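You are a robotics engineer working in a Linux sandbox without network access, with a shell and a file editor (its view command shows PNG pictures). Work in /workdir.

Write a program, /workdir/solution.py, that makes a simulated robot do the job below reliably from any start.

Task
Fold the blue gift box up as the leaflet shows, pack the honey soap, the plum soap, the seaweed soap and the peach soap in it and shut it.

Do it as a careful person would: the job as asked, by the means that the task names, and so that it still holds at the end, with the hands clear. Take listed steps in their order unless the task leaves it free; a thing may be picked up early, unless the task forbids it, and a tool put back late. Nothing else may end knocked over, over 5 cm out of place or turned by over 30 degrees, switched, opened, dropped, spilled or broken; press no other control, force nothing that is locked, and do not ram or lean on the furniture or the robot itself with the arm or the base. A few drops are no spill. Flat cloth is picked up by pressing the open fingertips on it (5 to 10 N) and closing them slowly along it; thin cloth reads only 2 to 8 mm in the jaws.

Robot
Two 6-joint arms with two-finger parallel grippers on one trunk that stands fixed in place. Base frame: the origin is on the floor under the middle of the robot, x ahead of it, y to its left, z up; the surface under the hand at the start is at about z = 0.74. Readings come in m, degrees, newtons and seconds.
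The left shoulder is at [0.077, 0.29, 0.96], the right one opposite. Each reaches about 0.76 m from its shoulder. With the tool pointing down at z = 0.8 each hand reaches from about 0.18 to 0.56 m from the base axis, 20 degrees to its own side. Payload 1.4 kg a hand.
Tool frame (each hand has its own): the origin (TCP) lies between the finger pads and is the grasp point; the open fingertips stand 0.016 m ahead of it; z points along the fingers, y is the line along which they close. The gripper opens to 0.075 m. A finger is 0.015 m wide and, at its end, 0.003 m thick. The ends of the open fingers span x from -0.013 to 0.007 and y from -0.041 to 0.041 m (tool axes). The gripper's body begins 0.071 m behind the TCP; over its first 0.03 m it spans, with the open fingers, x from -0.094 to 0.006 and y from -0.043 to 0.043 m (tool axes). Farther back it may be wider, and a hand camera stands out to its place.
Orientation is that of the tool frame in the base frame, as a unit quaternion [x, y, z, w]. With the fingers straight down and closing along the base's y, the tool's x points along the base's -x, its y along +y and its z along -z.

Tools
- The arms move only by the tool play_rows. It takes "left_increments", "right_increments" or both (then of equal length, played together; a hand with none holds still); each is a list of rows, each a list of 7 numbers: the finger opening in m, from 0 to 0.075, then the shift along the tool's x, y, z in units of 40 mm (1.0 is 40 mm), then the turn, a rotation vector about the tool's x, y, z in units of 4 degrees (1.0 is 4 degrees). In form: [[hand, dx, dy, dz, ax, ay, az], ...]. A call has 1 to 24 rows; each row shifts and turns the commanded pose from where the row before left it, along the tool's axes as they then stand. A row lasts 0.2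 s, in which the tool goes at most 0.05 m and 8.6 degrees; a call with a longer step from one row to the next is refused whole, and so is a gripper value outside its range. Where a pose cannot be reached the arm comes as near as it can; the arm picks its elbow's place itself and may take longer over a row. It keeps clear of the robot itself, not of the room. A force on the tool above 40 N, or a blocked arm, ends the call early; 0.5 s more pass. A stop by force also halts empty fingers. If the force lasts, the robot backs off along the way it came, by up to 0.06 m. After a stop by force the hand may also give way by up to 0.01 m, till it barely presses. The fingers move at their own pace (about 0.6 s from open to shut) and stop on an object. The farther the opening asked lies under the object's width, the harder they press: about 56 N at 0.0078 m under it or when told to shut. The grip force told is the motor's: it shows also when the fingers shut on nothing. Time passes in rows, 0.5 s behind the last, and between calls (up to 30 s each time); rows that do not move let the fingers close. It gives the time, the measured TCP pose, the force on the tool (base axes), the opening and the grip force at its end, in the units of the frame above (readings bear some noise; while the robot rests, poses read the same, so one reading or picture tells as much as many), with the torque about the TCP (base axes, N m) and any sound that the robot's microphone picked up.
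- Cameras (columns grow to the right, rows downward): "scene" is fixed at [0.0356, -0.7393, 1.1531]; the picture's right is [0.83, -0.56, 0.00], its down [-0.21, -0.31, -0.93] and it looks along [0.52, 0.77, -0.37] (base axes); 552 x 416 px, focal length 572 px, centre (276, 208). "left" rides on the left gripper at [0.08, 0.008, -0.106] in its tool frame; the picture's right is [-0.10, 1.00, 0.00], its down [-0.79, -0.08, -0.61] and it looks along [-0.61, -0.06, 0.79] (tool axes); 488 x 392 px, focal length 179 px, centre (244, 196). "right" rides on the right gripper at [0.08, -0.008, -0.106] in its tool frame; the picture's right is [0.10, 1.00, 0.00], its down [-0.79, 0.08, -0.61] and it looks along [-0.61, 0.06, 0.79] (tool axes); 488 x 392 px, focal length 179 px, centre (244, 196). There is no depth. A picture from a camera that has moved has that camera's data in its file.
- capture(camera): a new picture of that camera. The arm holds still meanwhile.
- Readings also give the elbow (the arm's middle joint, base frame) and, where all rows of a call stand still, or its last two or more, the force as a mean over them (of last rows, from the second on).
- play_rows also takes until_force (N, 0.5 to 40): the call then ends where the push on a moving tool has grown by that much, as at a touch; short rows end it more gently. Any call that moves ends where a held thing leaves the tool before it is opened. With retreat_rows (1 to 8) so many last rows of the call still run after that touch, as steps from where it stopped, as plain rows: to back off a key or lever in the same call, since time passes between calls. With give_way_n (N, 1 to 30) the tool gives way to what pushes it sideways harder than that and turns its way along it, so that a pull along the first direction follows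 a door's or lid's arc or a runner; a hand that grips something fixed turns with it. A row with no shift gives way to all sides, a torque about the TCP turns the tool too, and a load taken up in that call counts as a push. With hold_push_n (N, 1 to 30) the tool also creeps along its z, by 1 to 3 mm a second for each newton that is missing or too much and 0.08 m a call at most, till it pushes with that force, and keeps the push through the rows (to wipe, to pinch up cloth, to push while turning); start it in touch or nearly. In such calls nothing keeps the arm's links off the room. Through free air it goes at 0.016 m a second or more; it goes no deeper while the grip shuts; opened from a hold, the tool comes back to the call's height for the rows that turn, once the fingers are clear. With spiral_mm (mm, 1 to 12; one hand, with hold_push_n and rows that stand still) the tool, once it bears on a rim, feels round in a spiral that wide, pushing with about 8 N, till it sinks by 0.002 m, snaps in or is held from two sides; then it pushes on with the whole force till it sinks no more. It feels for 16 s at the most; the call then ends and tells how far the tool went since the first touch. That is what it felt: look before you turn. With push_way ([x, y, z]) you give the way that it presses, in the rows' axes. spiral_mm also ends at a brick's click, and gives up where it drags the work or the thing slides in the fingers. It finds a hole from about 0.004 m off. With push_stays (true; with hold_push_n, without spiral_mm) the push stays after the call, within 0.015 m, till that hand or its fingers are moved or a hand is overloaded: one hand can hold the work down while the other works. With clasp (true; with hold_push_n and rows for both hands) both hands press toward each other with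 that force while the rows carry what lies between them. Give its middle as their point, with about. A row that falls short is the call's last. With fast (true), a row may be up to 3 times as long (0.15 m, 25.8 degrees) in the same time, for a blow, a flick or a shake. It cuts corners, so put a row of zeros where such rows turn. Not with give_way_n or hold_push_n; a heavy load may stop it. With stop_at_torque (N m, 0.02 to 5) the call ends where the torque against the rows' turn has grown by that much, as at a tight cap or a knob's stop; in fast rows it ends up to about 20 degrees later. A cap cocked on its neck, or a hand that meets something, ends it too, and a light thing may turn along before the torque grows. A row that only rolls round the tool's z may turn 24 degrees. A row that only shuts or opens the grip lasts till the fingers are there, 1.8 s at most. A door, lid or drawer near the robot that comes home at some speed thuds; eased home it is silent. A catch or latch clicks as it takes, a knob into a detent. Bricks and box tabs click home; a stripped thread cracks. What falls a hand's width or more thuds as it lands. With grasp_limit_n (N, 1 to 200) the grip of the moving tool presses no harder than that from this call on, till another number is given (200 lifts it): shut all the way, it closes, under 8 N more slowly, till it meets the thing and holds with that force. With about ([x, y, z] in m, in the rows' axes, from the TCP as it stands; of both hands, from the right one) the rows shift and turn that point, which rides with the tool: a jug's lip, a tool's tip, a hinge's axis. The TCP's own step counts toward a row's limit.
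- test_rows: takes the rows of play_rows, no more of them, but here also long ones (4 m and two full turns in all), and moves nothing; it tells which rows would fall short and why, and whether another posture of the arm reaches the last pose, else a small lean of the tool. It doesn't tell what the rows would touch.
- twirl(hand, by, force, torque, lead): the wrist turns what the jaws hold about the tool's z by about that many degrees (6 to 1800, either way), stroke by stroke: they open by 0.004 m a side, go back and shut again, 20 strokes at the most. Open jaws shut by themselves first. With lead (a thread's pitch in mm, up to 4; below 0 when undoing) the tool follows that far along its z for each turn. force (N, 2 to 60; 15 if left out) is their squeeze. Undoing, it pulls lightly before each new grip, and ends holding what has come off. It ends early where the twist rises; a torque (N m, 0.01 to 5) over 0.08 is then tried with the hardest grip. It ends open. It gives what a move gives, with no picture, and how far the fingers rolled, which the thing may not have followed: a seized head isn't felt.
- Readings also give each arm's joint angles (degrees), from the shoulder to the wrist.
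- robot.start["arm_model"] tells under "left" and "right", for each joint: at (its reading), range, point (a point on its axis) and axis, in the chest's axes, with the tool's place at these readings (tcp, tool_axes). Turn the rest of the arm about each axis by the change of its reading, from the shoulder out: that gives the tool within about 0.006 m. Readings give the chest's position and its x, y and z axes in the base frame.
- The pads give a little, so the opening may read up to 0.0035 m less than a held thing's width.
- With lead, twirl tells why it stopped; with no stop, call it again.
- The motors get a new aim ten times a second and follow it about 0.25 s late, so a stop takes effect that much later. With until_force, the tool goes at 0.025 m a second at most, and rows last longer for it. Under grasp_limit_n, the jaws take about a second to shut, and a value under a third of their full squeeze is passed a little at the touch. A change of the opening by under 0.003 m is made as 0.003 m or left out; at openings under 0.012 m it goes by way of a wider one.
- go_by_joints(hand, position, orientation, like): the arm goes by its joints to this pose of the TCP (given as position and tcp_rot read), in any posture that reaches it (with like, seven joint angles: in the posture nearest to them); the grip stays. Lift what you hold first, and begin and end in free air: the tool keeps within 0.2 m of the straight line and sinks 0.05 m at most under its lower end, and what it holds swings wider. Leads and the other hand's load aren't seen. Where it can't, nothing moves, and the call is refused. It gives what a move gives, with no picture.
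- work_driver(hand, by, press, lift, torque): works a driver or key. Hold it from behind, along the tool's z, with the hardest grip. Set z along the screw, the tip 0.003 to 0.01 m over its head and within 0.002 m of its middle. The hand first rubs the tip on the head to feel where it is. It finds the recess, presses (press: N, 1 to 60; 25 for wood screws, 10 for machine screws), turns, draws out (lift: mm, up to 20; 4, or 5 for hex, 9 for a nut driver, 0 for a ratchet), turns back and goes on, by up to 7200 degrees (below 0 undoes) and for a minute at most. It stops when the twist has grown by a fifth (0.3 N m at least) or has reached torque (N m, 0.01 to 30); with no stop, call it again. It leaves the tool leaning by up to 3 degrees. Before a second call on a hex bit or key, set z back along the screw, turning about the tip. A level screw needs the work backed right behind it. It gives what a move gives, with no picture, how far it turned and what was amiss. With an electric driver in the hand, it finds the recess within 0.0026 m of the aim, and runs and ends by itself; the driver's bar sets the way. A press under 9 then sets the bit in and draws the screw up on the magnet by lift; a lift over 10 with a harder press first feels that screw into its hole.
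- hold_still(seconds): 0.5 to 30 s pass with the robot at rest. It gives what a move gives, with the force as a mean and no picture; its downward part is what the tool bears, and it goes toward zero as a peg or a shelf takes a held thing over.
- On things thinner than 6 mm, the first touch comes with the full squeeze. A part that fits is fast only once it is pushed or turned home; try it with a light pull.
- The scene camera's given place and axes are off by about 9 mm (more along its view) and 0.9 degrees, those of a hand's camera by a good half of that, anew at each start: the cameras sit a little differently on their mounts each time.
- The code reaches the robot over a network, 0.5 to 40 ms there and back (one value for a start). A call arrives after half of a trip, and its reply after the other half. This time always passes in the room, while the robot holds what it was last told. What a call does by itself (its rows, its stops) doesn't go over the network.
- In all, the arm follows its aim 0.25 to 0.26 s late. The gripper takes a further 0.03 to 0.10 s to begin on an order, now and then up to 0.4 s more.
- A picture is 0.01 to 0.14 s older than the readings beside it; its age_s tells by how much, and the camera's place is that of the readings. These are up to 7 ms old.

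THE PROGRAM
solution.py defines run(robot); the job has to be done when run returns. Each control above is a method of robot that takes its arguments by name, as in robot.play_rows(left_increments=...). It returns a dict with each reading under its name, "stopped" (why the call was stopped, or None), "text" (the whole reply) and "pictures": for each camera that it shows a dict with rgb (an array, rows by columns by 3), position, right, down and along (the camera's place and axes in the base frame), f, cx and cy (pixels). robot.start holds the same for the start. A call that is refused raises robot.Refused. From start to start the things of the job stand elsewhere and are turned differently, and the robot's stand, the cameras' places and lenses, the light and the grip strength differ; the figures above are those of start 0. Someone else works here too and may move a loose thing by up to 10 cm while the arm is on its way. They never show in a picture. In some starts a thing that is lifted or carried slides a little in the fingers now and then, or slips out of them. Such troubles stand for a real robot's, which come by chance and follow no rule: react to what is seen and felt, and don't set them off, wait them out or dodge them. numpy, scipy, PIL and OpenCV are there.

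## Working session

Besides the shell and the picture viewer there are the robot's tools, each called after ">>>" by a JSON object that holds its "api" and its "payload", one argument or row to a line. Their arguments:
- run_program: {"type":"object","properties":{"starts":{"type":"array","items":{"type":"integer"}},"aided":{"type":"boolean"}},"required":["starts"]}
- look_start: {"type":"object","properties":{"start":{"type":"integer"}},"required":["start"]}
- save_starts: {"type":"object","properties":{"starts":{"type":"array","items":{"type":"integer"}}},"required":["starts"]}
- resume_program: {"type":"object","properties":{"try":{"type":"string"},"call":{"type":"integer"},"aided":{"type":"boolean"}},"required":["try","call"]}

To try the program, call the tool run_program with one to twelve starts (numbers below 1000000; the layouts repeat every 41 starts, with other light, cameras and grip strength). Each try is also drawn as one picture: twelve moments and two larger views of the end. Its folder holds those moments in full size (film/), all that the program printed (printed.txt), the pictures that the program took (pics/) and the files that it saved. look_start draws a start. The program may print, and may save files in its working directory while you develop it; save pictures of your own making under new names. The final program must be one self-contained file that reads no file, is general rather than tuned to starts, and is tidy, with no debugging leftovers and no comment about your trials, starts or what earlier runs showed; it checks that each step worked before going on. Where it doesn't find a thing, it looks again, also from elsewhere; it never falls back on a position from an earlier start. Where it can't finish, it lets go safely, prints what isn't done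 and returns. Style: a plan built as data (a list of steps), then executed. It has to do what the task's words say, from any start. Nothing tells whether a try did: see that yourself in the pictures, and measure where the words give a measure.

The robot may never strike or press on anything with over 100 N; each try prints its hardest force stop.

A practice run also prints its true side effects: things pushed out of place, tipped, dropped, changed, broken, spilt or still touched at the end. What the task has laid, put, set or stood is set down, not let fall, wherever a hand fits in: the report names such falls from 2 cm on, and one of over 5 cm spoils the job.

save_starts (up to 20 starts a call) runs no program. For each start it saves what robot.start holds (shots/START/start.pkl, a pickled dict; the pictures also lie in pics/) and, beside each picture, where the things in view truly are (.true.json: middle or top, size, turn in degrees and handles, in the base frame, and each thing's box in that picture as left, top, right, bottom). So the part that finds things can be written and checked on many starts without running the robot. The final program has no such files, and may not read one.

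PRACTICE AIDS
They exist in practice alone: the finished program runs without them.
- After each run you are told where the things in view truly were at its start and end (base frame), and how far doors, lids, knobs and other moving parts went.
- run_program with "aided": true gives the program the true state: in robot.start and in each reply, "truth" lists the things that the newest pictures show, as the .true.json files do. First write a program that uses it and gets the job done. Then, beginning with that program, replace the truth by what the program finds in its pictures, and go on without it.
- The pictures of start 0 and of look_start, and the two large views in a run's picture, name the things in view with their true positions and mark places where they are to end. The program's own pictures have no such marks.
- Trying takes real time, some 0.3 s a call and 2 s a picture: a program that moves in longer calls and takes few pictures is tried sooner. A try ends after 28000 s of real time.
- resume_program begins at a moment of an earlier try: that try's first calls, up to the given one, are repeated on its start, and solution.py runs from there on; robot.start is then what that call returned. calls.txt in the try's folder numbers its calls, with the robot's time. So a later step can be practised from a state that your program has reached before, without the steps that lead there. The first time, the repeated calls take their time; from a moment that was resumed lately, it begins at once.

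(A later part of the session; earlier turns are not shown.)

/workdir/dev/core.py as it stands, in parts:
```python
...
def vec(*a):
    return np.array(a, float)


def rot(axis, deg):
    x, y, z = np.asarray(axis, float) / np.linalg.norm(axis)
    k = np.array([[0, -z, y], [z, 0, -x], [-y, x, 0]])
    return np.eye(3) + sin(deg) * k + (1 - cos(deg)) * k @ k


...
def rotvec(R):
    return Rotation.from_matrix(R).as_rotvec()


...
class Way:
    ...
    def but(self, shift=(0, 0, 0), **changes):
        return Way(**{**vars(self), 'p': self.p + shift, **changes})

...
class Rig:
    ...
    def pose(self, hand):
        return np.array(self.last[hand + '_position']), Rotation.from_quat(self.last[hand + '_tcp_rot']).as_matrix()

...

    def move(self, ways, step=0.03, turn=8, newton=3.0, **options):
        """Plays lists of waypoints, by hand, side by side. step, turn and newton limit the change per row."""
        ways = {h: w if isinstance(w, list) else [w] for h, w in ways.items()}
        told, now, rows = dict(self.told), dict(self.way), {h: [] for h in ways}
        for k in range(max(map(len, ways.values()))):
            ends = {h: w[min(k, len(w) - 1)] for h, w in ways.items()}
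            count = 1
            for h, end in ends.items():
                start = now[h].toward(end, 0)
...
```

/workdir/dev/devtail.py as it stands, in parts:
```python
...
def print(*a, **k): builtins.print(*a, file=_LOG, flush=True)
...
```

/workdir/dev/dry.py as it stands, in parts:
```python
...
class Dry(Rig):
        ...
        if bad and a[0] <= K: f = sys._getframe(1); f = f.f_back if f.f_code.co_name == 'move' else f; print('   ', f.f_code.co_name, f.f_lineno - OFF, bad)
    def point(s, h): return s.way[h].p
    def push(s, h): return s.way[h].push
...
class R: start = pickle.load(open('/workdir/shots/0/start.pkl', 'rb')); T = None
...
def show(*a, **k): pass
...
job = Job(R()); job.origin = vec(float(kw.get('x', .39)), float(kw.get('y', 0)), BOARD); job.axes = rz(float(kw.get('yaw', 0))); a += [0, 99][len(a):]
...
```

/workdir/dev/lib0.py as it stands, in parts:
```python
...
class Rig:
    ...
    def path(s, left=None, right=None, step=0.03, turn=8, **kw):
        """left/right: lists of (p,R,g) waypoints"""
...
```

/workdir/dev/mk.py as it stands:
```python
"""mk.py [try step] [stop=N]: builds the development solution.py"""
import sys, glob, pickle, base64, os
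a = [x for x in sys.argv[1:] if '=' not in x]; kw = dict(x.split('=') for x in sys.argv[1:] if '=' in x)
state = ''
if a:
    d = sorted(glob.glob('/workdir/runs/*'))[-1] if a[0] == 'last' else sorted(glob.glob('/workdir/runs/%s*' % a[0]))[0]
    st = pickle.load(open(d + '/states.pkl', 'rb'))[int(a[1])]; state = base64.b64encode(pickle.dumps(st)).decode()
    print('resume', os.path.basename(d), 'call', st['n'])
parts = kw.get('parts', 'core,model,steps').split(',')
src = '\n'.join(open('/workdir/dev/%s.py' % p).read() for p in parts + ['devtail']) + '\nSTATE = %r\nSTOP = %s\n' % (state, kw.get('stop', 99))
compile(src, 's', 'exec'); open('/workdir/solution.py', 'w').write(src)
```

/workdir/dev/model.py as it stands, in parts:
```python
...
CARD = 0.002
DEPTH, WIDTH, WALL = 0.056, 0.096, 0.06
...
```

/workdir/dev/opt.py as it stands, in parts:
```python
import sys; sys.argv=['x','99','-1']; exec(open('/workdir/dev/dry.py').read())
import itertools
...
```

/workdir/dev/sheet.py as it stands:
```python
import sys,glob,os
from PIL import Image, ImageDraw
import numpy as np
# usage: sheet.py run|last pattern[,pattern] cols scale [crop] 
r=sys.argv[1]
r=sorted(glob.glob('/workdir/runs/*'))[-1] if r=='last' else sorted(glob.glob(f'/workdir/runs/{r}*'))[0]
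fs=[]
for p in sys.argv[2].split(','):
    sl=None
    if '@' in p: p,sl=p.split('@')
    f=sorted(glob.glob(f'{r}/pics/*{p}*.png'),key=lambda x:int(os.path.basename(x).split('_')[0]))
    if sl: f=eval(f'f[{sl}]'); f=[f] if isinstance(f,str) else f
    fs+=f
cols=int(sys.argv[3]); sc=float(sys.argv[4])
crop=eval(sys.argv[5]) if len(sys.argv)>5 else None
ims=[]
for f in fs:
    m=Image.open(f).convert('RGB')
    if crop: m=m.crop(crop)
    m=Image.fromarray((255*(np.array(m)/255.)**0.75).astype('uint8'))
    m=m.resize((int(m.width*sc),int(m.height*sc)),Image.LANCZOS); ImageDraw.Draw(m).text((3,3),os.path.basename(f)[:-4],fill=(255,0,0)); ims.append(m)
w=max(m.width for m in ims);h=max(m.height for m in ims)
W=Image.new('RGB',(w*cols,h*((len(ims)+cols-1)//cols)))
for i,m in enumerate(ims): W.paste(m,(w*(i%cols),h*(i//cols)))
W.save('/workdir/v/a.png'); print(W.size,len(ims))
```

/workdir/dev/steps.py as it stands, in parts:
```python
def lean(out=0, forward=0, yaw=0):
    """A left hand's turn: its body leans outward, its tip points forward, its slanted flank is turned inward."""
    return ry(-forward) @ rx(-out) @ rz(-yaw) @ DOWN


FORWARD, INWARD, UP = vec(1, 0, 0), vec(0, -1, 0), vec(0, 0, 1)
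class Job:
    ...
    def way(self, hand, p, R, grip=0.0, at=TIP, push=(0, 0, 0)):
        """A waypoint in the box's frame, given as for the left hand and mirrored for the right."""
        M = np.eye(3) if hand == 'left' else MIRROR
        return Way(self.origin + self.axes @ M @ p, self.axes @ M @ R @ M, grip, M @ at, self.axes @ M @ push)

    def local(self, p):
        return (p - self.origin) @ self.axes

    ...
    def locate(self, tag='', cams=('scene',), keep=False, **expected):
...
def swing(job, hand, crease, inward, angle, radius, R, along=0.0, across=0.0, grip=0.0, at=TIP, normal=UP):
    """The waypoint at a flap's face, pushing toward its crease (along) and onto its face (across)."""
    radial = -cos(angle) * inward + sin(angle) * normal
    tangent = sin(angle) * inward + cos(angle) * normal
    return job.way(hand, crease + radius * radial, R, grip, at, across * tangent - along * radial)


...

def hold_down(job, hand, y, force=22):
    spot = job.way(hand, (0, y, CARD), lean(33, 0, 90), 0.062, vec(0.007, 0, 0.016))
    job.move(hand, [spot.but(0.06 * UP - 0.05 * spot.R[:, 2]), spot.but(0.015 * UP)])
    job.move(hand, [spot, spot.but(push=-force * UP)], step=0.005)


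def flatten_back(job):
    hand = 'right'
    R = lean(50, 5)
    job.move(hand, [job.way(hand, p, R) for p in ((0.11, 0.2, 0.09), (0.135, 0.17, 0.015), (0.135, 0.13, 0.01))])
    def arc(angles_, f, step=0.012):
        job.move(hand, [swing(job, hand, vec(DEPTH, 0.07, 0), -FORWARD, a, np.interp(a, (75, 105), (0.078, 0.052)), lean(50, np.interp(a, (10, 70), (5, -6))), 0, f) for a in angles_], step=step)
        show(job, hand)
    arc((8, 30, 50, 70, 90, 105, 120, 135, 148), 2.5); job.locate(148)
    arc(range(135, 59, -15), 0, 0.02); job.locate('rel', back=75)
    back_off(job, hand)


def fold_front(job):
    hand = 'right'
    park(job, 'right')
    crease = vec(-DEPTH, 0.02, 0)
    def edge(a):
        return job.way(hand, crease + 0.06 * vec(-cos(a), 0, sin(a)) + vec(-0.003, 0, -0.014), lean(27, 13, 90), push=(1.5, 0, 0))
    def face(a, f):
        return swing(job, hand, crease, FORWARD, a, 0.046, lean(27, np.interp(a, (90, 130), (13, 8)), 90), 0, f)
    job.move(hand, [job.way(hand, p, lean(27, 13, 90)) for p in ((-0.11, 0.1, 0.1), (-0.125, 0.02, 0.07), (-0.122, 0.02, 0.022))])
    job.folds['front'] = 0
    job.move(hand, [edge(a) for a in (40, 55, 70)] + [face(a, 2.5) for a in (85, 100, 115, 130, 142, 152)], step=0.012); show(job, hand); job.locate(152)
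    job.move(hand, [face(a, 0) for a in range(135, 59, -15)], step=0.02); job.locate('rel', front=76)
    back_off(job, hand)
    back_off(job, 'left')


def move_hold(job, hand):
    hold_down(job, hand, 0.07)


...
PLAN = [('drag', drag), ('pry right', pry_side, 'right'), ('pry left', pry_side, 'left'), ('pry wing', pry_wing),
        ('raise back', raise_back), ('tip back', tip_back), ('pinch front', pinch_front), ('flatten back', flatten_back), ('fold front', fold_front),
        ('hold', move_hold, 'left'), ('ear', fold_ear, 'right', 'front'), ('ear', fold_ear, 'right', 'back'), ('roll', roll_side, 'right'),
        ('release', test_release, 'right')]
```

>>> {"api": "resume_program", "payload": {
  "try": "032_start23",
  "call": 112,
  "aided": true
}}

```text
start 23: the program ran to its end; ended at 256 s after 23 calls; force stops 0; side effects: gift box left side is still touched; gift box left inner is still touched; picture: runs/033_start23/film.png
truly, at the start (base frame, m): blue gift box middle [0.444, -0.01, 0.75], turned -90.0 degrees; honey soap middle [0.576, 0.369, 0.758], turned -109.0 degrees; blue gift box inside top [0.448, -0.01, 0.751], turned -90.0 degrees; plum soap middle [0.37, -0.324, 0.758], turned -51.0 degrees; seaweed soap middle [0.493, 0.327, 0.758], turned 129.0 degrees; peach soap middle [0.5, -0.272, 0.758], turned 41.0 degrees; blue gift box right front ear middle [0.36, -0.128, 0.75], turned to -0.0 degrees (shut 90.0, open 0.0); blue gift box front wall middle [0.358, -0.01, 0.75], turned to 0.0 degrees (shut 90.0, open 0.0); blue gift box right outer wall middle [0.444, -0.136, 0.75], turned to 0.0 degrees (shut 90.0, open 0.0); blue gift box right wall top middle [0.444, -0.168, 0.75], turned to -0.0 degrees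 (shut 90.0, open 0.0); blue gift box left front ear middle [0.36, 0.108, 0.75], turned to -0.0 degrees (shut 90.0, open 0.0); blue gift box right inner wall middle [0.444, -0.2, 0.75], turned to -0.0 degrees (shut 90.0, open 0.0); blue gift box left outer wall middle [0.444, 0.116, 0.75], turned to 0.0 degrees (shut 90.0, open 0.0); blue gift box right back ear middle [0.528, -0.128, 0.75], turned to 0.0 degrees (shut 90.0, open 0.0); blue gift box back wall middle [0.53, -0.01, 0.75], turned to -0.0 degrees (shut 90.0, open 0.0); gift box work board middle [0.528, -0.01, 0.744], turned -90.0 degrees
truly, at the end (base frame, m): blue gift box middle [0.329, -0.022, 0.75], turned -112.0 degrees; blue gift box inside top [0.333, -0.024, 0.751], turned -112.0 degrees; plum soap middle [0.37, -0.324, 0.758], turned -51.0 degrees; seaweed soap middle [0.493, 0.327, 0.758], turned 129.0 degrees; peach soap middle [0.5, -0.272, 0.758], turned 41.0 degrees; blue gift box left wall top middle [0.39, 0.124, 0.75], turned to 0.1 degrees (shut 90.0, open 0.0); blue gift box left inner wall middle [0.402, 0.153, 0.755], turned to 9.5 degrees (shut 90.0, open 0.0); blue gift box left outer wall middle [0.377, 0.094, 0.75], turned to -0.1 degrees (shut 90.0, open 0.0); blue gift box left front ear middle [0.302, 0.117, 0.768], turned to 1.4 degrees (shut 90.0, open 0.0); blue gift box left back ear middle [0.449, 0.056, 0.764], turned to -0.2 degrees (shut 90.0, open 0.0); blue gift box right inner wall middle [0.258, -0.196, 0.761], turned to 20.0 degrees (shut 90.0, open 0.0); blue gift box right wall top middle [0.269, -0.169, 0.75], turned to 1.0 degrees (shut 90.0, open 0.0); blue gift box right outer wall middle [0.281, -0.139, 0.75], turned to -0.0 degrees (shut 90.0, open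 0.0); blue gift box right front ear middle [0.212, -0.101, 0.767], turned to -0.0 degrees (shut 90.0, open 0.0); blue gift box left lid wing middle [0.516, 0.02, 0.808], turned to 0.1 degrees (shut 90.0, open 0.0); blue gift box right back ear middle [0.359, -0.162, 0.764], turned to 0.1 degrees (shut 90.0, open 0.0)
truly, parts that move: blue gift box right front ear turns from 90 (shut) to 0 (open) degrees: -0 at the start, -0 to -0 on the way, -0 at the end; blue gift box front wall turns from 90 (shut) to 0 (open) degrees: 0 at the start, 0 to 55.1 on the way, 55.1 at the end; blue gift box right outer wall turns from 90 (shut) to 0 (open) degrees: 0 at the start, 0 to 10.8 on the way, -0 at the end; blue gift box right wall top turns from 90 (shut) to 0 (open) degrees: -0 at the start, -0.6 to 15.5 on the way, 1 at the end; blue gift box left front ear turns from 90 (shut) to 0 (open) degrees: -0 at the start, -0 to 1.4 on the way, 1.4 at the end; blue gift box right inner wall turns from 90 (shut) to 0 (open) degrees: -0 at the start, -0.7 to 48.7 on the way, 20 at the end; blue gift box left outer wall turns from 90 (shut) to 0 (open) degrees: 0 at the start, -0.1 to 12 on the way, -0.1 at the end; blue gift box right back ear turns from 90 (shut) to 0 (open) degrees: 0 at the start, 0 to 0.1 on the way, 0.1 at the end
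```

```bash
cd /workdir; dev/log; python3 dev/sheet.py last "scene@-4:" 4 0.75
```

```text
STEP 6 pinch front #112
  #115 at bw=29 liw=24 riw=20 rlw=26 rwt=1 [0.4, -0.012, 0.777] -90.0 29
 t225  r [-70. -45.  79.] err [3. 1. 5.] F [ 0.9  0.4 -1.9] g1.1
  #117 shut bw=29 fw=21 liw=24 riw=20 rlw=26 rwt=1 [0.4, -0.012, 0.777] -90.0 29
 t231  r [-79. -45.  33.] err [-2. -0. -2.] F [ 0.5 -0.3 -2.1] g1.1
  #120 up bw=28 fw=55 liw=24 riw=20 rlw=26 rwt=1 [0.394, -0.015, 0.75] -90.0 
  #124 done bw=28 fw=55 liw=24 riw=20 rlw=26 [0.394, -0.015, 0.75] -90.0 
STEP 7 flatten back #124
 t249  r [ 12. -70.  28.] err [ 2. -5. -6.] F [-1.6  1.  -1.3] g0.0
  #128 148 bw=77 fw=55 lbe=-1 lfe=1 liw=24 lwt=2 l=2 riw=20 rlw=28 [0.359, -0.022, 0.75] -102.0 
 t252  r [ 95. -70.  68.] err [-1.  2.  1.] F [-0.  -0.5  0. ] g0.0
  #130 rel bw=57 fw=55 lfe=1 liw=10 low=3 l=2 riw=20 rlw=28 [0.329, -0.022, 0.755] -112.0 3
STEP 8 fold front #131
   NOTE 132 right hand out of reach, approached as far as the arm can: row 8 (row 8: the arm would meet the robot's body; short by 0.028 m and 5.0 degrees)
FAILED Trouble('a move ended early: out of reach')
[('fold_front', "park(job, 'right')"), ('park', 'job.move(hand, job.way(hand, (-0.06, 0.23, 0.13), lean(20, 10, 30)))')]
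  #135 end bw=57 fw=55 lfe=1 liw=10 l=3 riw=20 rlw=28 [0.329, -0.022, 0.75] -112.0 
(1656, 312) 4
```

View /workdir/v/a.png

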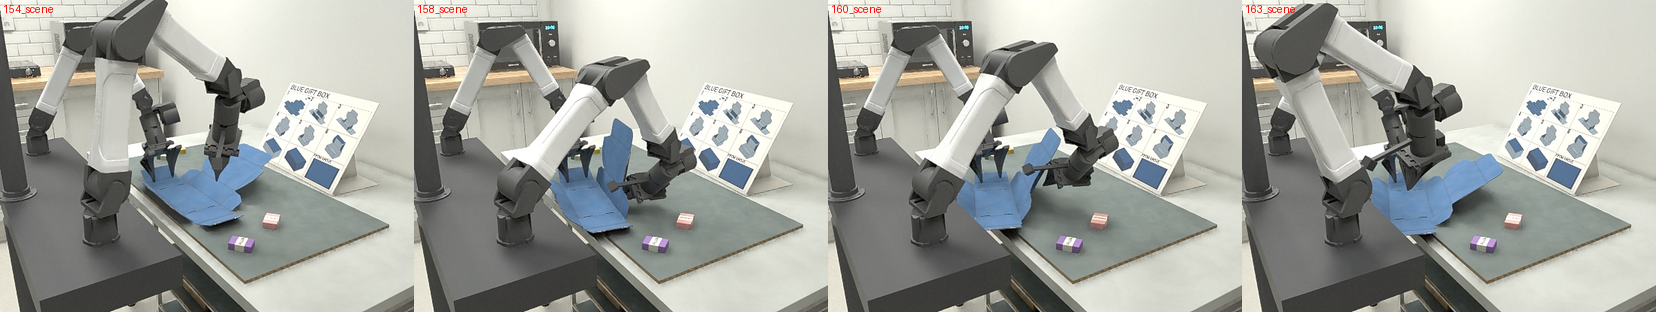

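```bash
cd /workdir; python3 dev/sheet.py last "scene@-4:-1" 3 3 "(130,150,300,290)"; grep -n "" runs/033_start23/calls.txt | sed -n '120,132p' | cut -c1-200
```

```text
(1530, 420) 3
120:120 230.7 s capture
121:121 234.0 s play_rows
122:122 236.7 s play_rows
123:123 239.9 s play_rows
124:124 239.9 s capture
125:125 242.8 s play_rows
126:126 248.2 s play_rows
127:127 249.0 s play_rows
128:128 249.0 s capture
129:129 251.7 s play_rows
130:130 251.7 s capture
131:131 253.2 s play_rows
132:132 255.5 s play_rows
```

View /workdir/v/a.png

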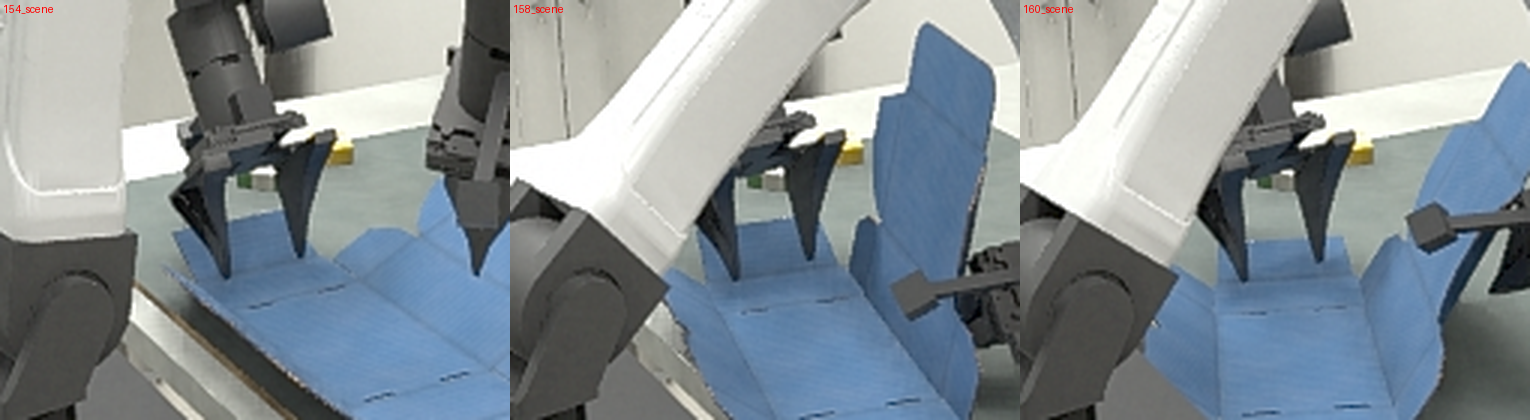

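```bash
cd /workdir; python3 - <<'E'
s=open('dev/steps.py').read()
a=s.index("def hold_down"); b=s.index("def flatten_back")
s=s[:a]+'''def hold_down(job, hand, y, force=26):
    """Presses both open fingertips on the card and rolls the hand until both bear on it."""
    rig, spot = job.rig, job.way(hand, (0, y, CARD), lean(33, 0, 90), 0.072, vec(0.007, 0, 0.016))
    job.move(hand, [spot.but(0.06 * UP - 0.05 * spot.R[:, 2]), spot.but(0.018 * UP)])
    job.move(hand, [spot, spot.but(push=-force * UP)], step=0.005)
    axis = job.axes[:, 1]
    for _ in range(5):
        torque = rig.torque(hand) @ axis
        show(job, hand, 'tq %.2f %s' % (torque, rig.last[hand + '_ft_force']))
        if abs(torque) < 0.25:
            break
        job.move(hand, rig.way[hand].but(R=rot(axis, 6 * torque) @ rig.way[hand].R), turn=3)
    job.locate('held', ('scene', hand))


'''+s[b:]
open('dev/steps.py','w').write(s)
s=open('dev/core.py').read()
s=s.replace('''    def move(self, ways, step''','''    def torque(self, hand):
        """The torque on the tool about its working point."""
        lever = self.pose(hand)[0] - self.point(hand)
        return np.array(self.last[hand + '_ft_torque']) + np.cross(lever, self.last[hand + '_ft_force'])

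    def move(self, ways, step''')
open('dev/core.py','w').write(s)
s=open('dev/dry.py').read()
s=s.replace("    def point(s, h)","    def torque(s, h): return np.zeros(3)\n    def point(s, h)")
open('dev/dry.py','w').write(s)
E
python3 dev/dry.py 6 7 | tail -3;python3 dev/mk.py 032_start23 6
```

```text
6 pinch front
7 flatten back
    arc 188 {'r finger/right wing': 3}
resume 032_start23 call 112
```

>>> {"api": "resume_program", "payload": {
  "try": "032_start23",
  "call": 112,
  "aided": true
}}

```text
start 23: the program ran to its end; ended at 321 s after 80 calls; force stops 0; side effects: gb board is still touched; gift box right side is still touched; picture: runs/034_start23/film.png
truly, at the start (base frame, m): blue gift box middle [0.444, -0.01, 0.75], turned -90.0 degrees; honey soap middle [0.576, 0.369, 0.758], turned -109.0 degrees; blue gift box inside top [0.448, -0.01, 0.751], turned -90.0 degrees; plum soap middle [0.37, -0.324, 0.758], turned -51.0 degrees; seaweed soap middle [0.493, 0.327, 0.758], turned 129.0 degrees; peach soap middle [0.5, -0.272, 0.758], turned 41.0 degrees; blue gift box right front ear middle [0.36, -0.128, 0.75], turned to -0.0 degrees (shut 90.0, open 0.0); blue gift box front wall middle [0.358, -0.01, 0.75], turned to 0.0 degrees (shut 90.0, open 0.0); blue gift box right outer wall middle [0.444, -0.136, 0.75], turned to 0.0 degrees (shut 90.0, open 0.0); blue gift box right wall top middle [0.444, -0.168, 0.75], turned to -0.0 degrees (shut 90.0, open 0.0); blue gift box left front ear middle [0.36, 0.108, 0.75], turned to -0.0 degrees (shut 90.0, open 0.0); blue gift box right inner wall middle [0.444, -0.2, 0.75], turned to -0.0 degrees (shut 90.0, open 0.0); blue gift box left outer wall middle [0.444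, 0.116, 0.75], turned to 0.0 degrees (shut 90.0, open 0.0); blue gift box right back ear middle [0.528, -0.128, 0.75], turned to 0.0 degrees (shut 90.0, open 0.0); blue gift box back wall middle [0.53, -0.01, 0.75], turned to -0.0 degrees (shut 90.0, open 0.0); gift box work board middle [0.528, -0.01, 0.744], turned -90.0 degrees
truly, at the end (base frame, m): blue gift box middle [0.427, 0.138, 0.75], turned -99.0 degrees; honey soap middle [0.576, 0.369, 0.758], turned -109.0 degrees; blue gift box inside top [0.431, 0.138, 0.751], turned -99.0 degrees; plum soap middle [0.37, -0.324, 0.758], turned -51.0 degrees; seaweed soap middle [0.503, 0.368, 0.758], turned 170.0 degrees; peach soap middle [0.5, -0.272, 0.758], turned 41.0 degrees; blue gift box right front ear middle [0.351, 0.031, 0.778], turned to 1.4 degrees (shut 90.0, open 0.0); blue gift box right outer wall middle [0.408, 0.014, 0.75], turned to -0.0 degrees (shut 90.0, open 0.0); blue gift box right wall top middle [0.403, -0.018, 0.75], turned to 4.9 degrees (shut 90.0, open 0.0); blue gift box right inner wall middle [0.399, -0.042, 0.771], turned to 38.5 degrees (shut 90.0, open 0.0); blue gift box front wall middle [0.369, 0.148, 0.779], turned to 83.0 degrees (shut 90.0, open 0.0); blue gift box right back ear middle [0.485, 0.01, 0.77], turned to 11.3 degrees (shut 90.0, open 0.0); blue gift box back wall middle [0.508, 0.126, 0.767], turned to 33.7 degrees (shut 90.0, open 0.0); gift box work board middle [0.528, -0.01, 0.744], turned -90.0 degrees; blue gift box right lid wing middle [0.557, 0.009, 0.823], turned to 27.5 degrees (shut 90.0, open 0.0); blue gift box left front ear middle [0.381, 0.264, 0.777], turned to -13.6 degrees (shut 90.0, open 0.0)
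truly, parts that move: blue gift box right front ear turns from 90 (shut) to 0 (open) degrees: -0 at the start, -11.1 to 1.5 on the way, 1.4 at the end; blue gift box front wall turns from 90 (shut) to 0 (open) degrees: 0 at the start, 0 to 146.2 on the way, 83 at the end; blue gift box right outer wall turns from 90 (shut) to 0 (open) degrees: 0 at the start, 0 to 2 on the way, -0 at the end; blue gift box right wall top turns from 90 (shut) to 0 (open) degrees: -0 at the start, -0 to 12.2 on the way, 4.9 at the end; blue gift box left front ear turns from 90 (shut) to 0 (open) degrees: -0 at the start, -38.2 to 1.4 on the way, -13.6 at the end; blue gift box right inner wall turns from 90 (shut) to 0 (open) degrees: -0 at the start, -0 to 77.2 on the way, 38.5 at the end; blue gift box left outer wall turns from 90 (shut) to 0 (open) degrees: 0 at the start, -0.1 to 1.9 on the way, 0 at the end; blue gift box right back ear turns from 90 (shut) to 0 (open) degrees: 0 at the start, 0 to 11.5 on the way, 11.3 at the end
```

```bash
cd /workdir; dev/log
```

```text
STEP 6 pinch front #112
  #115 at bw=29 liw=24 riw=20 rlw=26 rwt=1 [0.4, -0.012, 0.777] -90.0 29
 t225  r [-70. -45.  79.] err [3. 1. 5.] F [ 0.9  0.4 -1.9] g1.1
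  #117 shut bw=29 fw=21 liw=24 riw=20 rlw=26 rwt=1 [0.4, -0.012, 0.777] -90.0 29
 t231  r [-79. -45.  33.] err [-2. -0. -2.] F [ 0.6 -0.3 -2.2] g1.1
  #120 up bw=28 fw=55 liw=24 riw=20 rlw=26 rwt=1 [0.394, -0.015, 0.75] -90.0 
 t237 tq 0.62 [2.1, 0.4, 25.2] l [  0. 150.   2.] err [-6.  6. -5.] F [ -0.2  -0.3 -24.9] g72.2
 t238 tq 0.01 [-1.0, -0.1, 24.2] l [  0. 150.   2.] err [-4.  6. -6.] F [ -0.4   0.  -24. ] g72.2
  #125 held bw=28 fw=55 liw=24 riw=20 rlw=26 rwt=1 [0.394, -0.015, 0.75] -90.0 
  #127 done bw=28 fw=55 liw=24 riw=20 rlw=26 [0.394, -0.015, 0.75] -90.0 
STEP 7 flatten back #127
 t250  r [ 12. -70.  28.] err [17. -6. -6.] F [-4.   0.8 -1. ] g0.0
  #131 148 bw=83 fw=55 lbe=-1 lfe=1 liw=24 riw=20 rlw=28 [0.372, -0.02, 0.75] -98.0 
 t253  r [ 95. -70.  68.] err [0. 0. 2.] F [ 0.2  0.4 -0.4] g0.0
  #133 rel bw=63 fw=55 lfe=1 low=2 l=2 riw=20 rlw=28 [0.359, -0.022, 0.753] -103.0 2
STEP 8 fold front #134
 t263  r [-15. -20.  22.] err [-10.   2.   8.] F [  5.4   2.2 -11.3] g0.0
  #138 152 bw=35 fw=146 lfe=-38 llw=-1 l=2 rfe=-5 riw=20 rlw=29 rwt=1 [0.359, -0.022, 0.75] -102.0 
  #140 rel bw=35 fw=146 lfe=-38 llw=-1 l=2 rfe=-11 riw=20 rlw=29 rwt=1 [0.359, -0.022, 0.75] -102.0 
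STEP 9 hold #142
 t274 tq 0.55 [0.2, 0.1, 25.4] l [ 0. 70.  2.] err [-4.  8. -7.] F [ -0.4  -0.  -24.2] g72.2
 t275 tq -0.53 [-3.8, 1.9, 24.9] l [ 0. 70.  2.] err [-2.  7. -6.] F [ -0.6   0.1 -23.8] g72.2
 t276 tq 0.74 [3.5, -1.0, 25.0] l [ 0. 70.  2.] err [-4.  8. -7.] F [ -0.5   0.1 -24.1] g72.2
 t277 tq -1.37 [-6.9, 3.8, 25.3] l [ 0. 70.  2.] err [-1.  8. -7.] F [ -0.6   0.  -23.7] g71.8
 t278 tq 0.79 [4.9, 2.7, 25.7] l [ 0. 70.  2.] err [-4. 12. -6.] F [ -0.5  -0.7 -25.5] g71.8
  #151 held bw=34 fw=86 lfe=-9 liw=9 l=2 riw=20 rlw=29 rwt=1 [0.386, -0.038, 0.75] -100.0 
STEP 10 ear #151
  #152  bw=34 fw=86 lfe=-9 liw=9 l=2 riw=20 rlw=29 rwt=1 [0.386, -0.038, 0.75] -100.0 
 t284  r [-34. -70.  24.] err [-2.  2.  2.] F [-0.1  0.6 -1.1] g0.0
  #156 135 bw=33 fw=84 lfe=-14 liw=9 l=2 rfe=2 riw=20 rlw=29 rwt=1 [0.423, -0.026, 0.75] -92.0 
  #159 rel bw=33 fw=84 lfe=-14 liw=9 l=2 rfe=1 riw=20 rlw=29 rwt=1 [0.424, -0.026, 0.75] -92.0 
STEP 11 ear #159
  #160  bw=33 fw=84 lfe=-14 liw=9 l=2 rfe=1 riw=20 rlw=29 rwt=1 [0.424, -0.026, 0.75] -92.0 
 t295  r [ 62. -70.  32.] err [1. 1. 2.] F [ 1.   0.9 -1.6] g0.0
  #164 135 bw=37 fw=83 lfe=-14 liw=9 l=2 rbe=12 rfe=1 riw=20 rlw=28 rwt=1 [0.405, 0.04, 0.75] -97.0 
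  #167 rel bw=37 fw=83 lfe=-14 liw=9 l=2 rbe=11 rfe=1 riw=20 rlw=28 rwt=1 [0.405, 0.04, 0.75] -98.0 
STEP 12 roll #167
 t306  r [ -0. -96.  42.] err [-1.  1.  1.] F [ 0.9  2.  -0.8] g0.0
  #171 up bw=34 fw=83 lfe=-14 liw=9 rbe=11 rfe=1 riw=41 rlw=28 row=2 rwt=12 [0.431, 0.128, 0.75] -101.0 
 t309  r [ -0. -97.  40.] err [1. 3. 3.] F [ 0.3  0.9 -0.2] g60.7
  #174 open bw=34 fw=83 lfe=-14 liw=9 rbe=11 rfe=1 riw=38 rlw=28 row=2 rwt=12 [0.431, 0.135, 0.75] -102.0 
 t312  r [ -0. -97.  34.] err [5. 8. 8.] F [ 0.7  1.3 -1.8] g51.8
  #177 98 bw=34 fw=83 lfe=-14 liw=9 rbe=11 rfe=1 riw=44 rlw=28 row=2 rwt=10 [0.431, 0.135, 0.75] -102.0 
 t314  r [ -0. -97.  26.] err [ 5. 10.  7.] F [ 0.8  0.8 -2.1] g31.1
  #180 140 bw=34 fw=83 lfe=-14 liw=9 rbe=11 rfe=1 riw=44 rlw=28 row=1 rwt=10 [0.432, 0.137, 0.75] -101.0 
   NOTE 181 the right forearm leant on something, up to 9 N
 t316  r [ -0. -97.  22.] err [ 9. 17. 15.] F [ 1.3 -0.3 -4.9] g11.5
  #183 168 bw=34 fw=83 lfe=-14 liw=9 rbe=11 rfe=1 riw=54 rlw=28 rwt=12 [0.429, 0.138, 0.75] -100.0 
   NOTE 184 the right forearm leant on something, up to 9 N
 t318  r [ -0. -93.  22.] err [15. 29. 18.] F [ 0.4 -2.9 -4.1] g1.5
  #186 shut bw=34 fw=83 lfe=-14 liw=9 rbe=11 rfe=1 riw=77 rlw=28 rwt=8 [0.427, 0.138, 0.75] -99.0 
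STEP 13 release #186
 t320  r [ -0. -93.  22.] err [6. 6. 6.] F [ 0.1 -0.5 -1.8] g30.3
  #189 released bw=34 fw=83 lfe=-14 liw=9 rbe=11 rfe=1 riw=38 rlw=28 rwt=5 [0.427, 0.138, 0.75] -99.0 
  #192 away bw=34 fw=83 lfe=-14 liw=9 rbe=11 rfe=1 riw=38 rlw=28 rwt=5 [0.427, 0.138, 0.75] -99.0 
```

```bash
cd /workdir; ls runs/034_start23/pics/*.png | tail -32 | xargs -n1 basename | tr '\n' ' '; python3 - <<'E'
from PIL import Image
import glob,os
d='/workdir/runs/034_start23/pics/'
fs=sorted(glob.glob(d+'*_left.png'))[-2:]
sc=sorted(glob.glob(d+'*_scene.png'))
k=[i for i,f in enumerate(sc) if int(os.path.basename(f)[:3])>=int(os.path.basename(fs[0])[:3])-1][0]
ims=[Image.open(f).resize((732,588)) for f in fs]+[Image.open(f).crop((100,130,320,306)).resize((366,294),Image.LANCZOS) for f in sc[k:k+8]]
W=Image.new('RGB',(1464,588*2))
for i,m in enumerate(ims[:2]): W.paste(m,(732*i,0))
for i,m in enumerate(ims[2:]): W.paste(m,(366*(i%4),588+294*(i//4)))
W.save('/workdir/v/a.png')
E
```

```text
156_left.png 158_scene.png 162_scene.png 164_scene.png 169_scene.png 171_scene.png 181_scene.png 182_left.png 183_scene.png 186_scene.png 187_right.png 190_scene.png 191_scene.png 194_scene.png 195_right.png 198_scene.png 201_scene.png 202_right.png 204_scene.png 205_right.png 207_scene.png 208_right.png 210_scene.png 211_right.png 213_scene.png 214_right.png 216_scene.png 217_right.png 219_scene.png 220_right.png 222_scene.png 223_right.png 
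```

View /workdir/v/a.png

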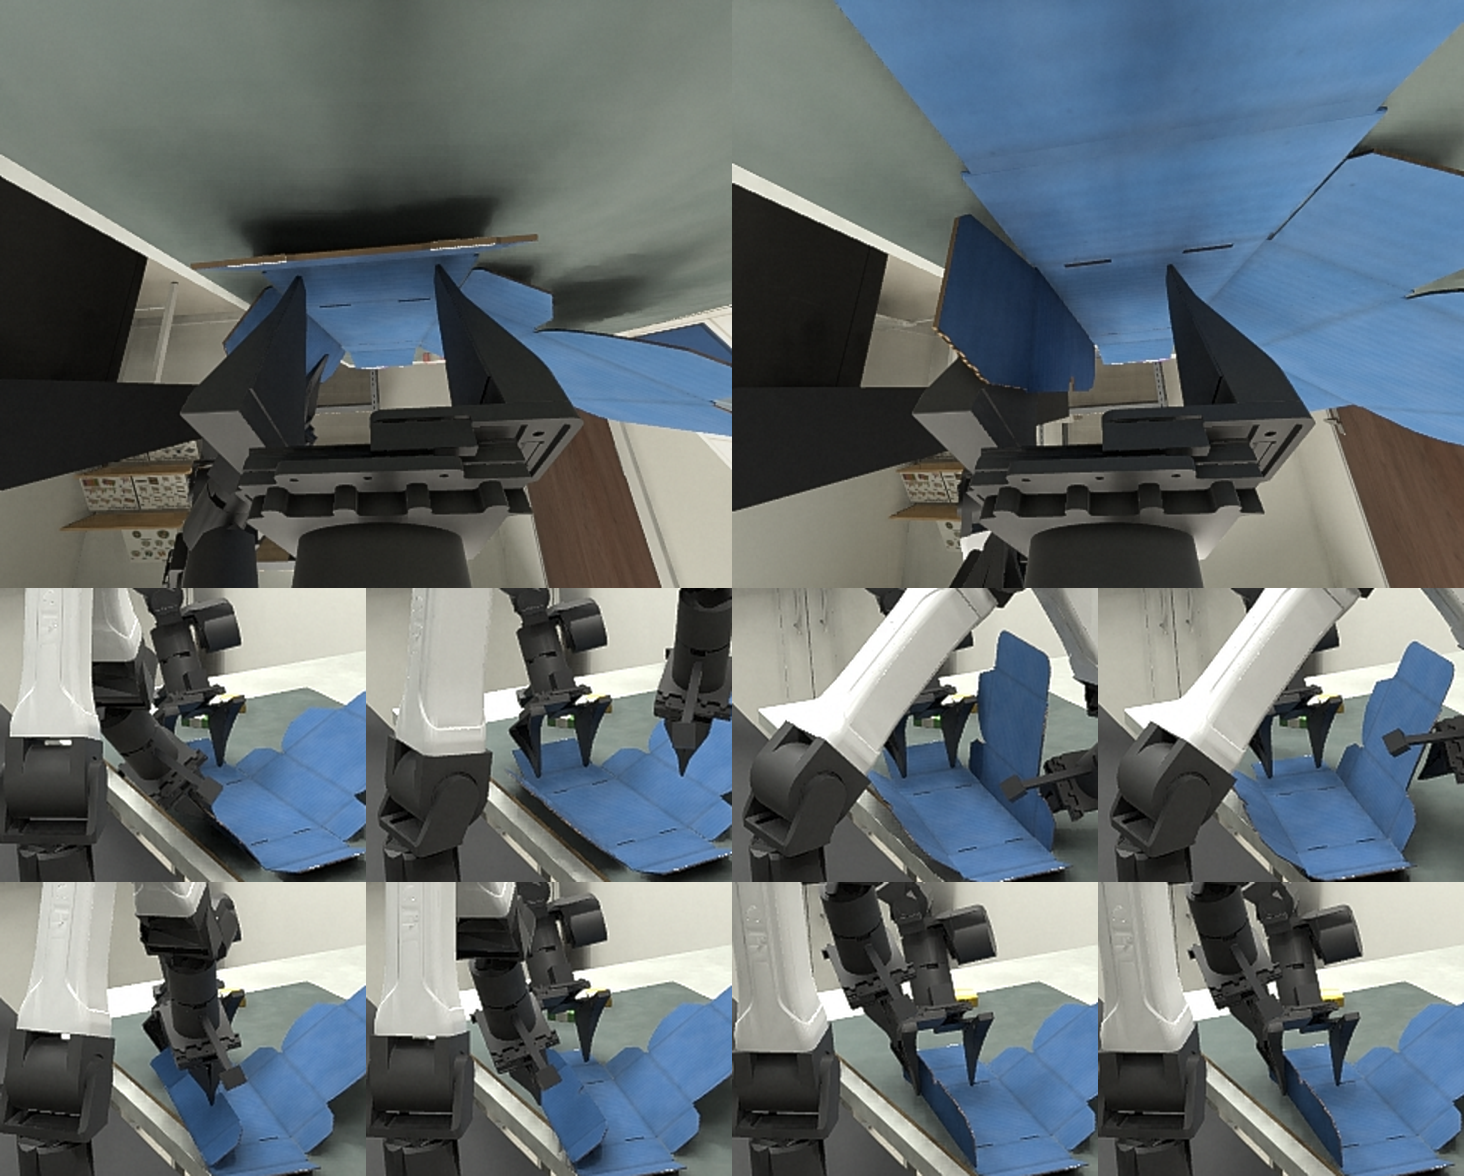

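```bash
cd /workdir; cat > dev/x_t.py <<'E'
def flatten_back(job):
    hand = 'right'
    R = lean(50, 5)
    def both(tag):
        show(job, hand); g = job.rig; p, A = g.pose('left')
        print('      holder', (job.local(g.point('left'))*1000).round(), np.degrees(rotvec(A @ g.way['left'].R.T)).round(1), g.last['left_ft_force'], g.torque('left').round(2), g.last['right_ft_force'])
        job.locate(tag, keep=True)
    job.move(hand, [job.way(hand, p, R) for p in ((0.11, 0.2, 0.09), (0.135, 0.17, 0.015), (0.135, 0.13, 0.01))]); both('in')
    for a in (8, 30, 50, 65, 80, 90, 100, 110, 120, 135):
        job.move(hand, [swing(job, hand, vec(DEPTH, 0.07, 0), -FORWARD, a, np.interp(a, (75, 105), (0.078, 0.052)), lean(50, np.interp(a, (10, 70), (5, -6))), 0, 2.5)], step=0.012)
        both(a)
PLAN[7] = ('flatten back', flatten_back)
E
python3 dev/mk.py 034_start23 7 stop=8 parts=core,model,steps,x_t
```

```text
resume 034_start23 call 127
```

>>> {"api": "resume_program", "payload": {
  "try": "034_start23",
  "call": 127,
  "aided": true
}}

```text
start 23: the program ran to its end; ended at 255 s after 22 calls; force stops 0; side effects: gift box back is still touched; gift box left side is still touched; gift box left roll is still touched; picture: runs/035_start23/film.png
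truly, at the start (base frame, m): blue gift box middle [0.444, -0.01, 0.75], turned -90.0 degrees; honey soap middle [0.576, 0.369, 0.758], turned -109.0 degrees; blue gift box inside top [0.448, -0.01, 0.751], turned -90.0 degrees; plum soap middle [0.37, -0.324, 0.758], turned -51.0 degrees; seaweed soap middle [0.493, 0.327, 0.758], turned 129.0 degrees; peach soap middle [0.5, -0.272, 0.758], turned 41.0 degrees; blue gift box right front ear middle [0.36, -0.128, 0.75], turned to -0.0 degrees (shut 90.0, open 0.0); blue gift box front wall middle [0.358, -0.01, 0.75], turned to 0.0 degrees (shut 90.0, open 0.0); blue gift box right outer wall middle [0.444, -0.136, 0.75], turned to 0.0 degrees (shut 90.0, open 0.0); blue gift box right wall top middle [0.444, -0.168, 0.75], turned to -0.0 degrees (shut 90.0, open 0.0); blue gift box left front ear middle [0.36, 0.108, 0.75], turned to -0.0 degrees (shut 90.0, open 0.0); blue gift box right inner wall middle [0.444, -0.2, 0.75], turned to -0.0 degrees (shut 90.0, open 0.0); blue gift box left outer wall middle [0.444, 0.116, 0.75], turned to 0.0 degrees (shut 90.0, open 0.0); blue gift box right back ear middle [0.528, -0.128, 0.75], turned to 0.0 degrees (shut 90.0, open 0.0); blue gift box back wall middle [0.53, -0.01, 0.75], turned to -0.0 degrees (shut 90.0, open 0.0); gift box work board middle [0.528, -0.01, 0.744], turned -90.0 degrees
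truly, at the end (base frame, m): blue gift box middle [0.375, -0.02, 0.75], turned -97.0 degrees; blue gift box inside top [0.379, -0.02, 0.751], turned -97.0 degrees; plum soap middle [0.37, -0.324, 0.758], turned -51.0 degrees; seaweed soap middle [0.493, 0.327, 0.758], turned 129.0 degrees; peach soap middle [0.5, -0.272, 0.758], turned 41.0 degrees; blue gift box left wall top middle [0.394, 0.137, 0.75], turned to 0.5 degrees (shut 90.0, open 0.0); blue gift box left inner wall middle [0.398, 0.166, 0.762], turned to 23.7 degrees (shut 90.0, open 0.0); blue gift box left outer wall middle [0.39, 0.105, 0.75], turned to -0.0 degrees (shut 90.0, open 0.0); blue gift box right back ear middle [0.417, -0.144, 0.778], turned to 0.1 degrees (shut 90.0, open 0.0); blue gift box left back ear middle [0.447, 0.09, 0.778], turned to -1.5 degrees (shut 90.0, open 0.0); blue gift box back wall middle [0.432, -0.027, 0.78], turned to 86.8 degrees (shut 90.0, open 0.0); blue gift box left front ear middle [0.312, 0.107, 0.768], turned to 1.4 degrees (shut 90.0, open 0.0); blue gift box right outer wall middle [0.359, -0.145, 0.75], turned to -0.0 degrees (shut 90.0, open 0.0); blue gift box right lid wing middle [0.414, -0.133, 0.867], turned to 28.8 degrees (shut 90.0, open 0.0); blue gift box right wall top middle [0.355, -0.177, 0.75], turned to 1.0 degrees (shut 90.0, open 0.0); blue gift box lid middle [0.438, -0.028, 0.865], turned to -1.6 degrees (shut 90.0, open 0.0)
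truly, parts that move: blue gift box right front ear turns from 90 (shut) to 0 (open) degrees: -0 at the start, -0 to -0 on the way, 0 at the end; blue gift box front wall turns from 90 (shut) to 0 (open) degrees: 0 at the start, 0 to 55.1 on the way, 55 at the end; blue gift box right outer wall turns from 90 (shut) to 0 (open) degrees: 0 at the start, 0 to 0.4 on the way, -0 at the end; blue gift box right wall top turns from 90 (shut) to 0 (open) degrees: -0 at the start, -0 to 1.1 on the way, 1 at the end; blue gift box left front ear turns from 90 (shut) to 0 (open) degrees: -0 at the start, -0 to 1.4 on the way, 1.4 at the end; blue gift box right inner wall turns from 90 (shut) to 0 (open) degrees: -0 at the start, -0 to 20.2 on the way, 20 at the end; blue gift box left outer wall turns from 90 (shut) to 0 (open) degrees: 0 at the start, -0.1 to 4 on the way, -0 at the end; blue gift box right back ear turns from 90 (shut) to 0 (open) degrees: 0 at the start, 0 to 0.1 on the way, 0.1 at the end
```

```bash
cd /workdir; dev/log | cut -c1-150
```

```text
STEP 7 flatten back #127
 t244  r [ 135. -130.   10.] err [ 0. -4. -2.] F [ 0.4  1.  -0.4] g0.0
      holder [ -5. 159.  -4.] [1.7 0.8 1.6] [-0.9, -1.0, 23.7] [0.1  0.06 0.1 ] [3.2, -1.3, 0.6]
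  #129 in bw=28 fw=55 liw=24 lwt=1 riw=20 rlw=26 [0.394, -0.015, 0.75] -90.0 
 t246  r [133. -70.  11.] err [ 4. -4.  8.] F [ 0.2  2.2 -0.2] g0.0
      holder [ -5. 159.  -4.] [1.7 0.8 1.6] [-1.0, -0.4, 24.9] [ 0.03 -0.02  0.17] [7.0, -2.0, -1.9]
  #131 8 bw=18 fw=55 liw=24 low=2 lwt=1 l=-1 riw=20 rlw=61 [0.394, -0.015, 0.753] -90.0 2
 t247  r [124. -70.  39.] err [ 2. -4.  4.] F [-0.9  1.6  0.5] g0.0
      holder [ -5. 159.  -3.] [1.7 0.8 1.6] [-2.0, -0.4, 25.3] [ 0.01 -0.03  0.06] [-6.9, -2.0, 1.1]
  #133 30 bw=28 fw=55 lbe=2 liw=24 low=4 lwt=2 l=-4 riw=20 rlw=55 [0.394, -0.015, 0.76] -90.0 5
 t248  r [106. -70.  60.] err [ 4. -5.  4.] F [-2.1  1.7  0.1] g0.0
      holder [ -5. 159.  -4.] [1.7 0.8 1.6] [-2.4, 1.3, 26.0] [-0.08 -0.06 -0.02] [11.0, -1.8, -0.8]
  #135 50 bw=42 fw=55 lbe=1 liw=24 low=4 lwt=3 l=-4 riw=20 rlw=50 [0.394, -0.015, 0.762] -90.0 6
 t249  r [ 89. -70.  71.] err [-0. -6.  1.] F [-1.4  2.4 -0.3] g0.0
      holder [ -5. 159.  -4.] [1.7 0.8 1.5] [-2.1, -0.2, 24.2] [0.04 0.04 0.07] [4.9, -2.2, -1.3]
  #137 65 bw=62 fw=55 liw=24 low=4 lwt=2 riw=20 rlw=36 [0.393, -0.015, 0.759] -90.0 5
 t250  r [ 69. -70.  73.] err [-2. -5. -3.] F [-1.6  1.7  0.1] g0.0
      holder [ -5. 159.  -4.] [1.7 0.8 1.5] [-2.3, 0.0, 24.9] [-0.07 -0.02 -0.04] [5.0, -3.3, -3.5]
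  #139 80 bw=82 fw=55 lbe=-2 lfe=1 liw=24 low=2 lwt=2 riw=20 rlw=29 [0.393, -0.015, 0.753] -90.0 2
 t251  r [ 56. -70.  65.] err [ 3. -3. -2.] F [-2.3  1.2 -0.2] g0.0
      holder [ -5. 159.  -4.] [1.7 0.7 1.4] [-1.4, -0.3, 25.6] [ 0.01  0.08 -0.05] [3.6, -1.2, -0.1]
  #141 90 bw=89 fw=55 lbe=-2 lfe=1 liw=24 lwt=2 l=-3 riw=20 rlw=29 [0.393, -0.015, 0.75] -91.0 
 t252  r [ 46. -70.  55.] err [ 9. -2. -2.] F [-4.   0.  -0.1] g0.0
      holder [ -5. 159.  -4.] [1.5 0.6 0.9] [-0.7, 0.6, 25.4] [ 0.06  0.29 -0.22] [8.1, -1.0, -1.3]
  #143 100 bw=90 fw=55 lbe=-2 lfe=1 liw=24 lwt=2 l=-4 riw=20 rlw=29 [0.391, -0.016, 0.75] -91.0 
 t253  r [ 38. -70.  49.] err [12. -3.  0.] F [-3.9  0.8 -1.2] g0.0
      holder [ -5. 158.  -3.] [1.3 0.5 0.6] [-0.8, -0.6, 24.4] [ 0.06  0.34 -0.22] [5.6, -0.9, 1.4]
  #145 110 bw=90 fw=55 lbe=-2 lfe=1 liw=24 lwt=2 l=-4 riw=20 rlw=29 [0.388, -0.017, 0.75] -92.0 
 t254  r [ 30. -70.  45.] err [ 9. -4. -7.] F [-3.6 -0.1  0.3] g0.0
      holder [ -5. 157.  -3.] [1.  0.5 0.1] [-0.4, -0.5, 24.9] [ 0.06  0.37 -0.24] [6.4, 0.0, -0.7]
  #147 120 bw=88 fw=55 lbe=-2 lfe=1 liw=24 l=-2 riw=20 rlw=29 [0.379, -0.019, 0.75] -96.0 
 t255  r [ 19. -70.  37.] err [13. -5. -8.] F [-3.6  0.4 -0.2] g0.0
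      holder [ -6. 157.  -3.] [0.9 0.5 0.2] [-1.4, -0.6, 24.0] [ 0.11  0.3  -0.24] [3.8, -1.5, -1.8]
  #149 135 bw=87 fw=55 lbe=-2 lfe=1 liw=24 l=-2 riw=20 rlw=29 [0.375, -0.02, 0.75] -97.0 
```

```bash
cd /workdir; python3 - <<'E'
s=open('dev/steps.py').read()
s=s.replace("swing(job, hand, vec(DEPTH, 0.07, 0), -FORWARD, a, np.interp(a, (75, 105), (0.078, 0.052)), lean(50, np.interp(a, (10, 70), (5, -6))), 0, f)",
 "swing(job, hand, vec(DEPTH, np.interp(a, (50, 80), (0.075, 0.055)), 0), -FORWARD, a, np.interp(a, (100, 140), (0.08, 0.07)), lean(50, np.interp(a, (10, 70), (5, -6))), 0, f)")
s=s.replace("arc((8, 30, 50, 70, 90, 105, 120, 135, 148), 2.5); job.locate(148)","arc((15, 30, 50, 70, 90, 105), 1.5); job.locate(105); arc((120, 135, 143), 2); job.locate(143)")
s=s.replace("for _ in range(5):","for _ in range(3):").replace("< 0.25:","< 0.35:").replace("6 * torque","4 * torque")
s=s.replace("def move_hold(job, hand):\n","def move_hold(job, hand):\n    job.locate()\n")
s=s.replace("(85, 100, 115, 130, 142, 152)], step=0.012); show(job, hand); job.locate(152)","(85, 100, 115, 130, 140, 147)], step=0.012); show(job, hand); job.locate(147)")
open('dev/steps.py','w').write(s)
E
python3 dev/dry.py 7 8 | tail -4; python3 dev/mk.py 034_start23 7
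```

```text
7 flatten back
    arc 188 {'r finger/right wing': 7}
8 fold front
    back_off 44 {'r finger/front': 4}
resume 034_start23 call 127
```

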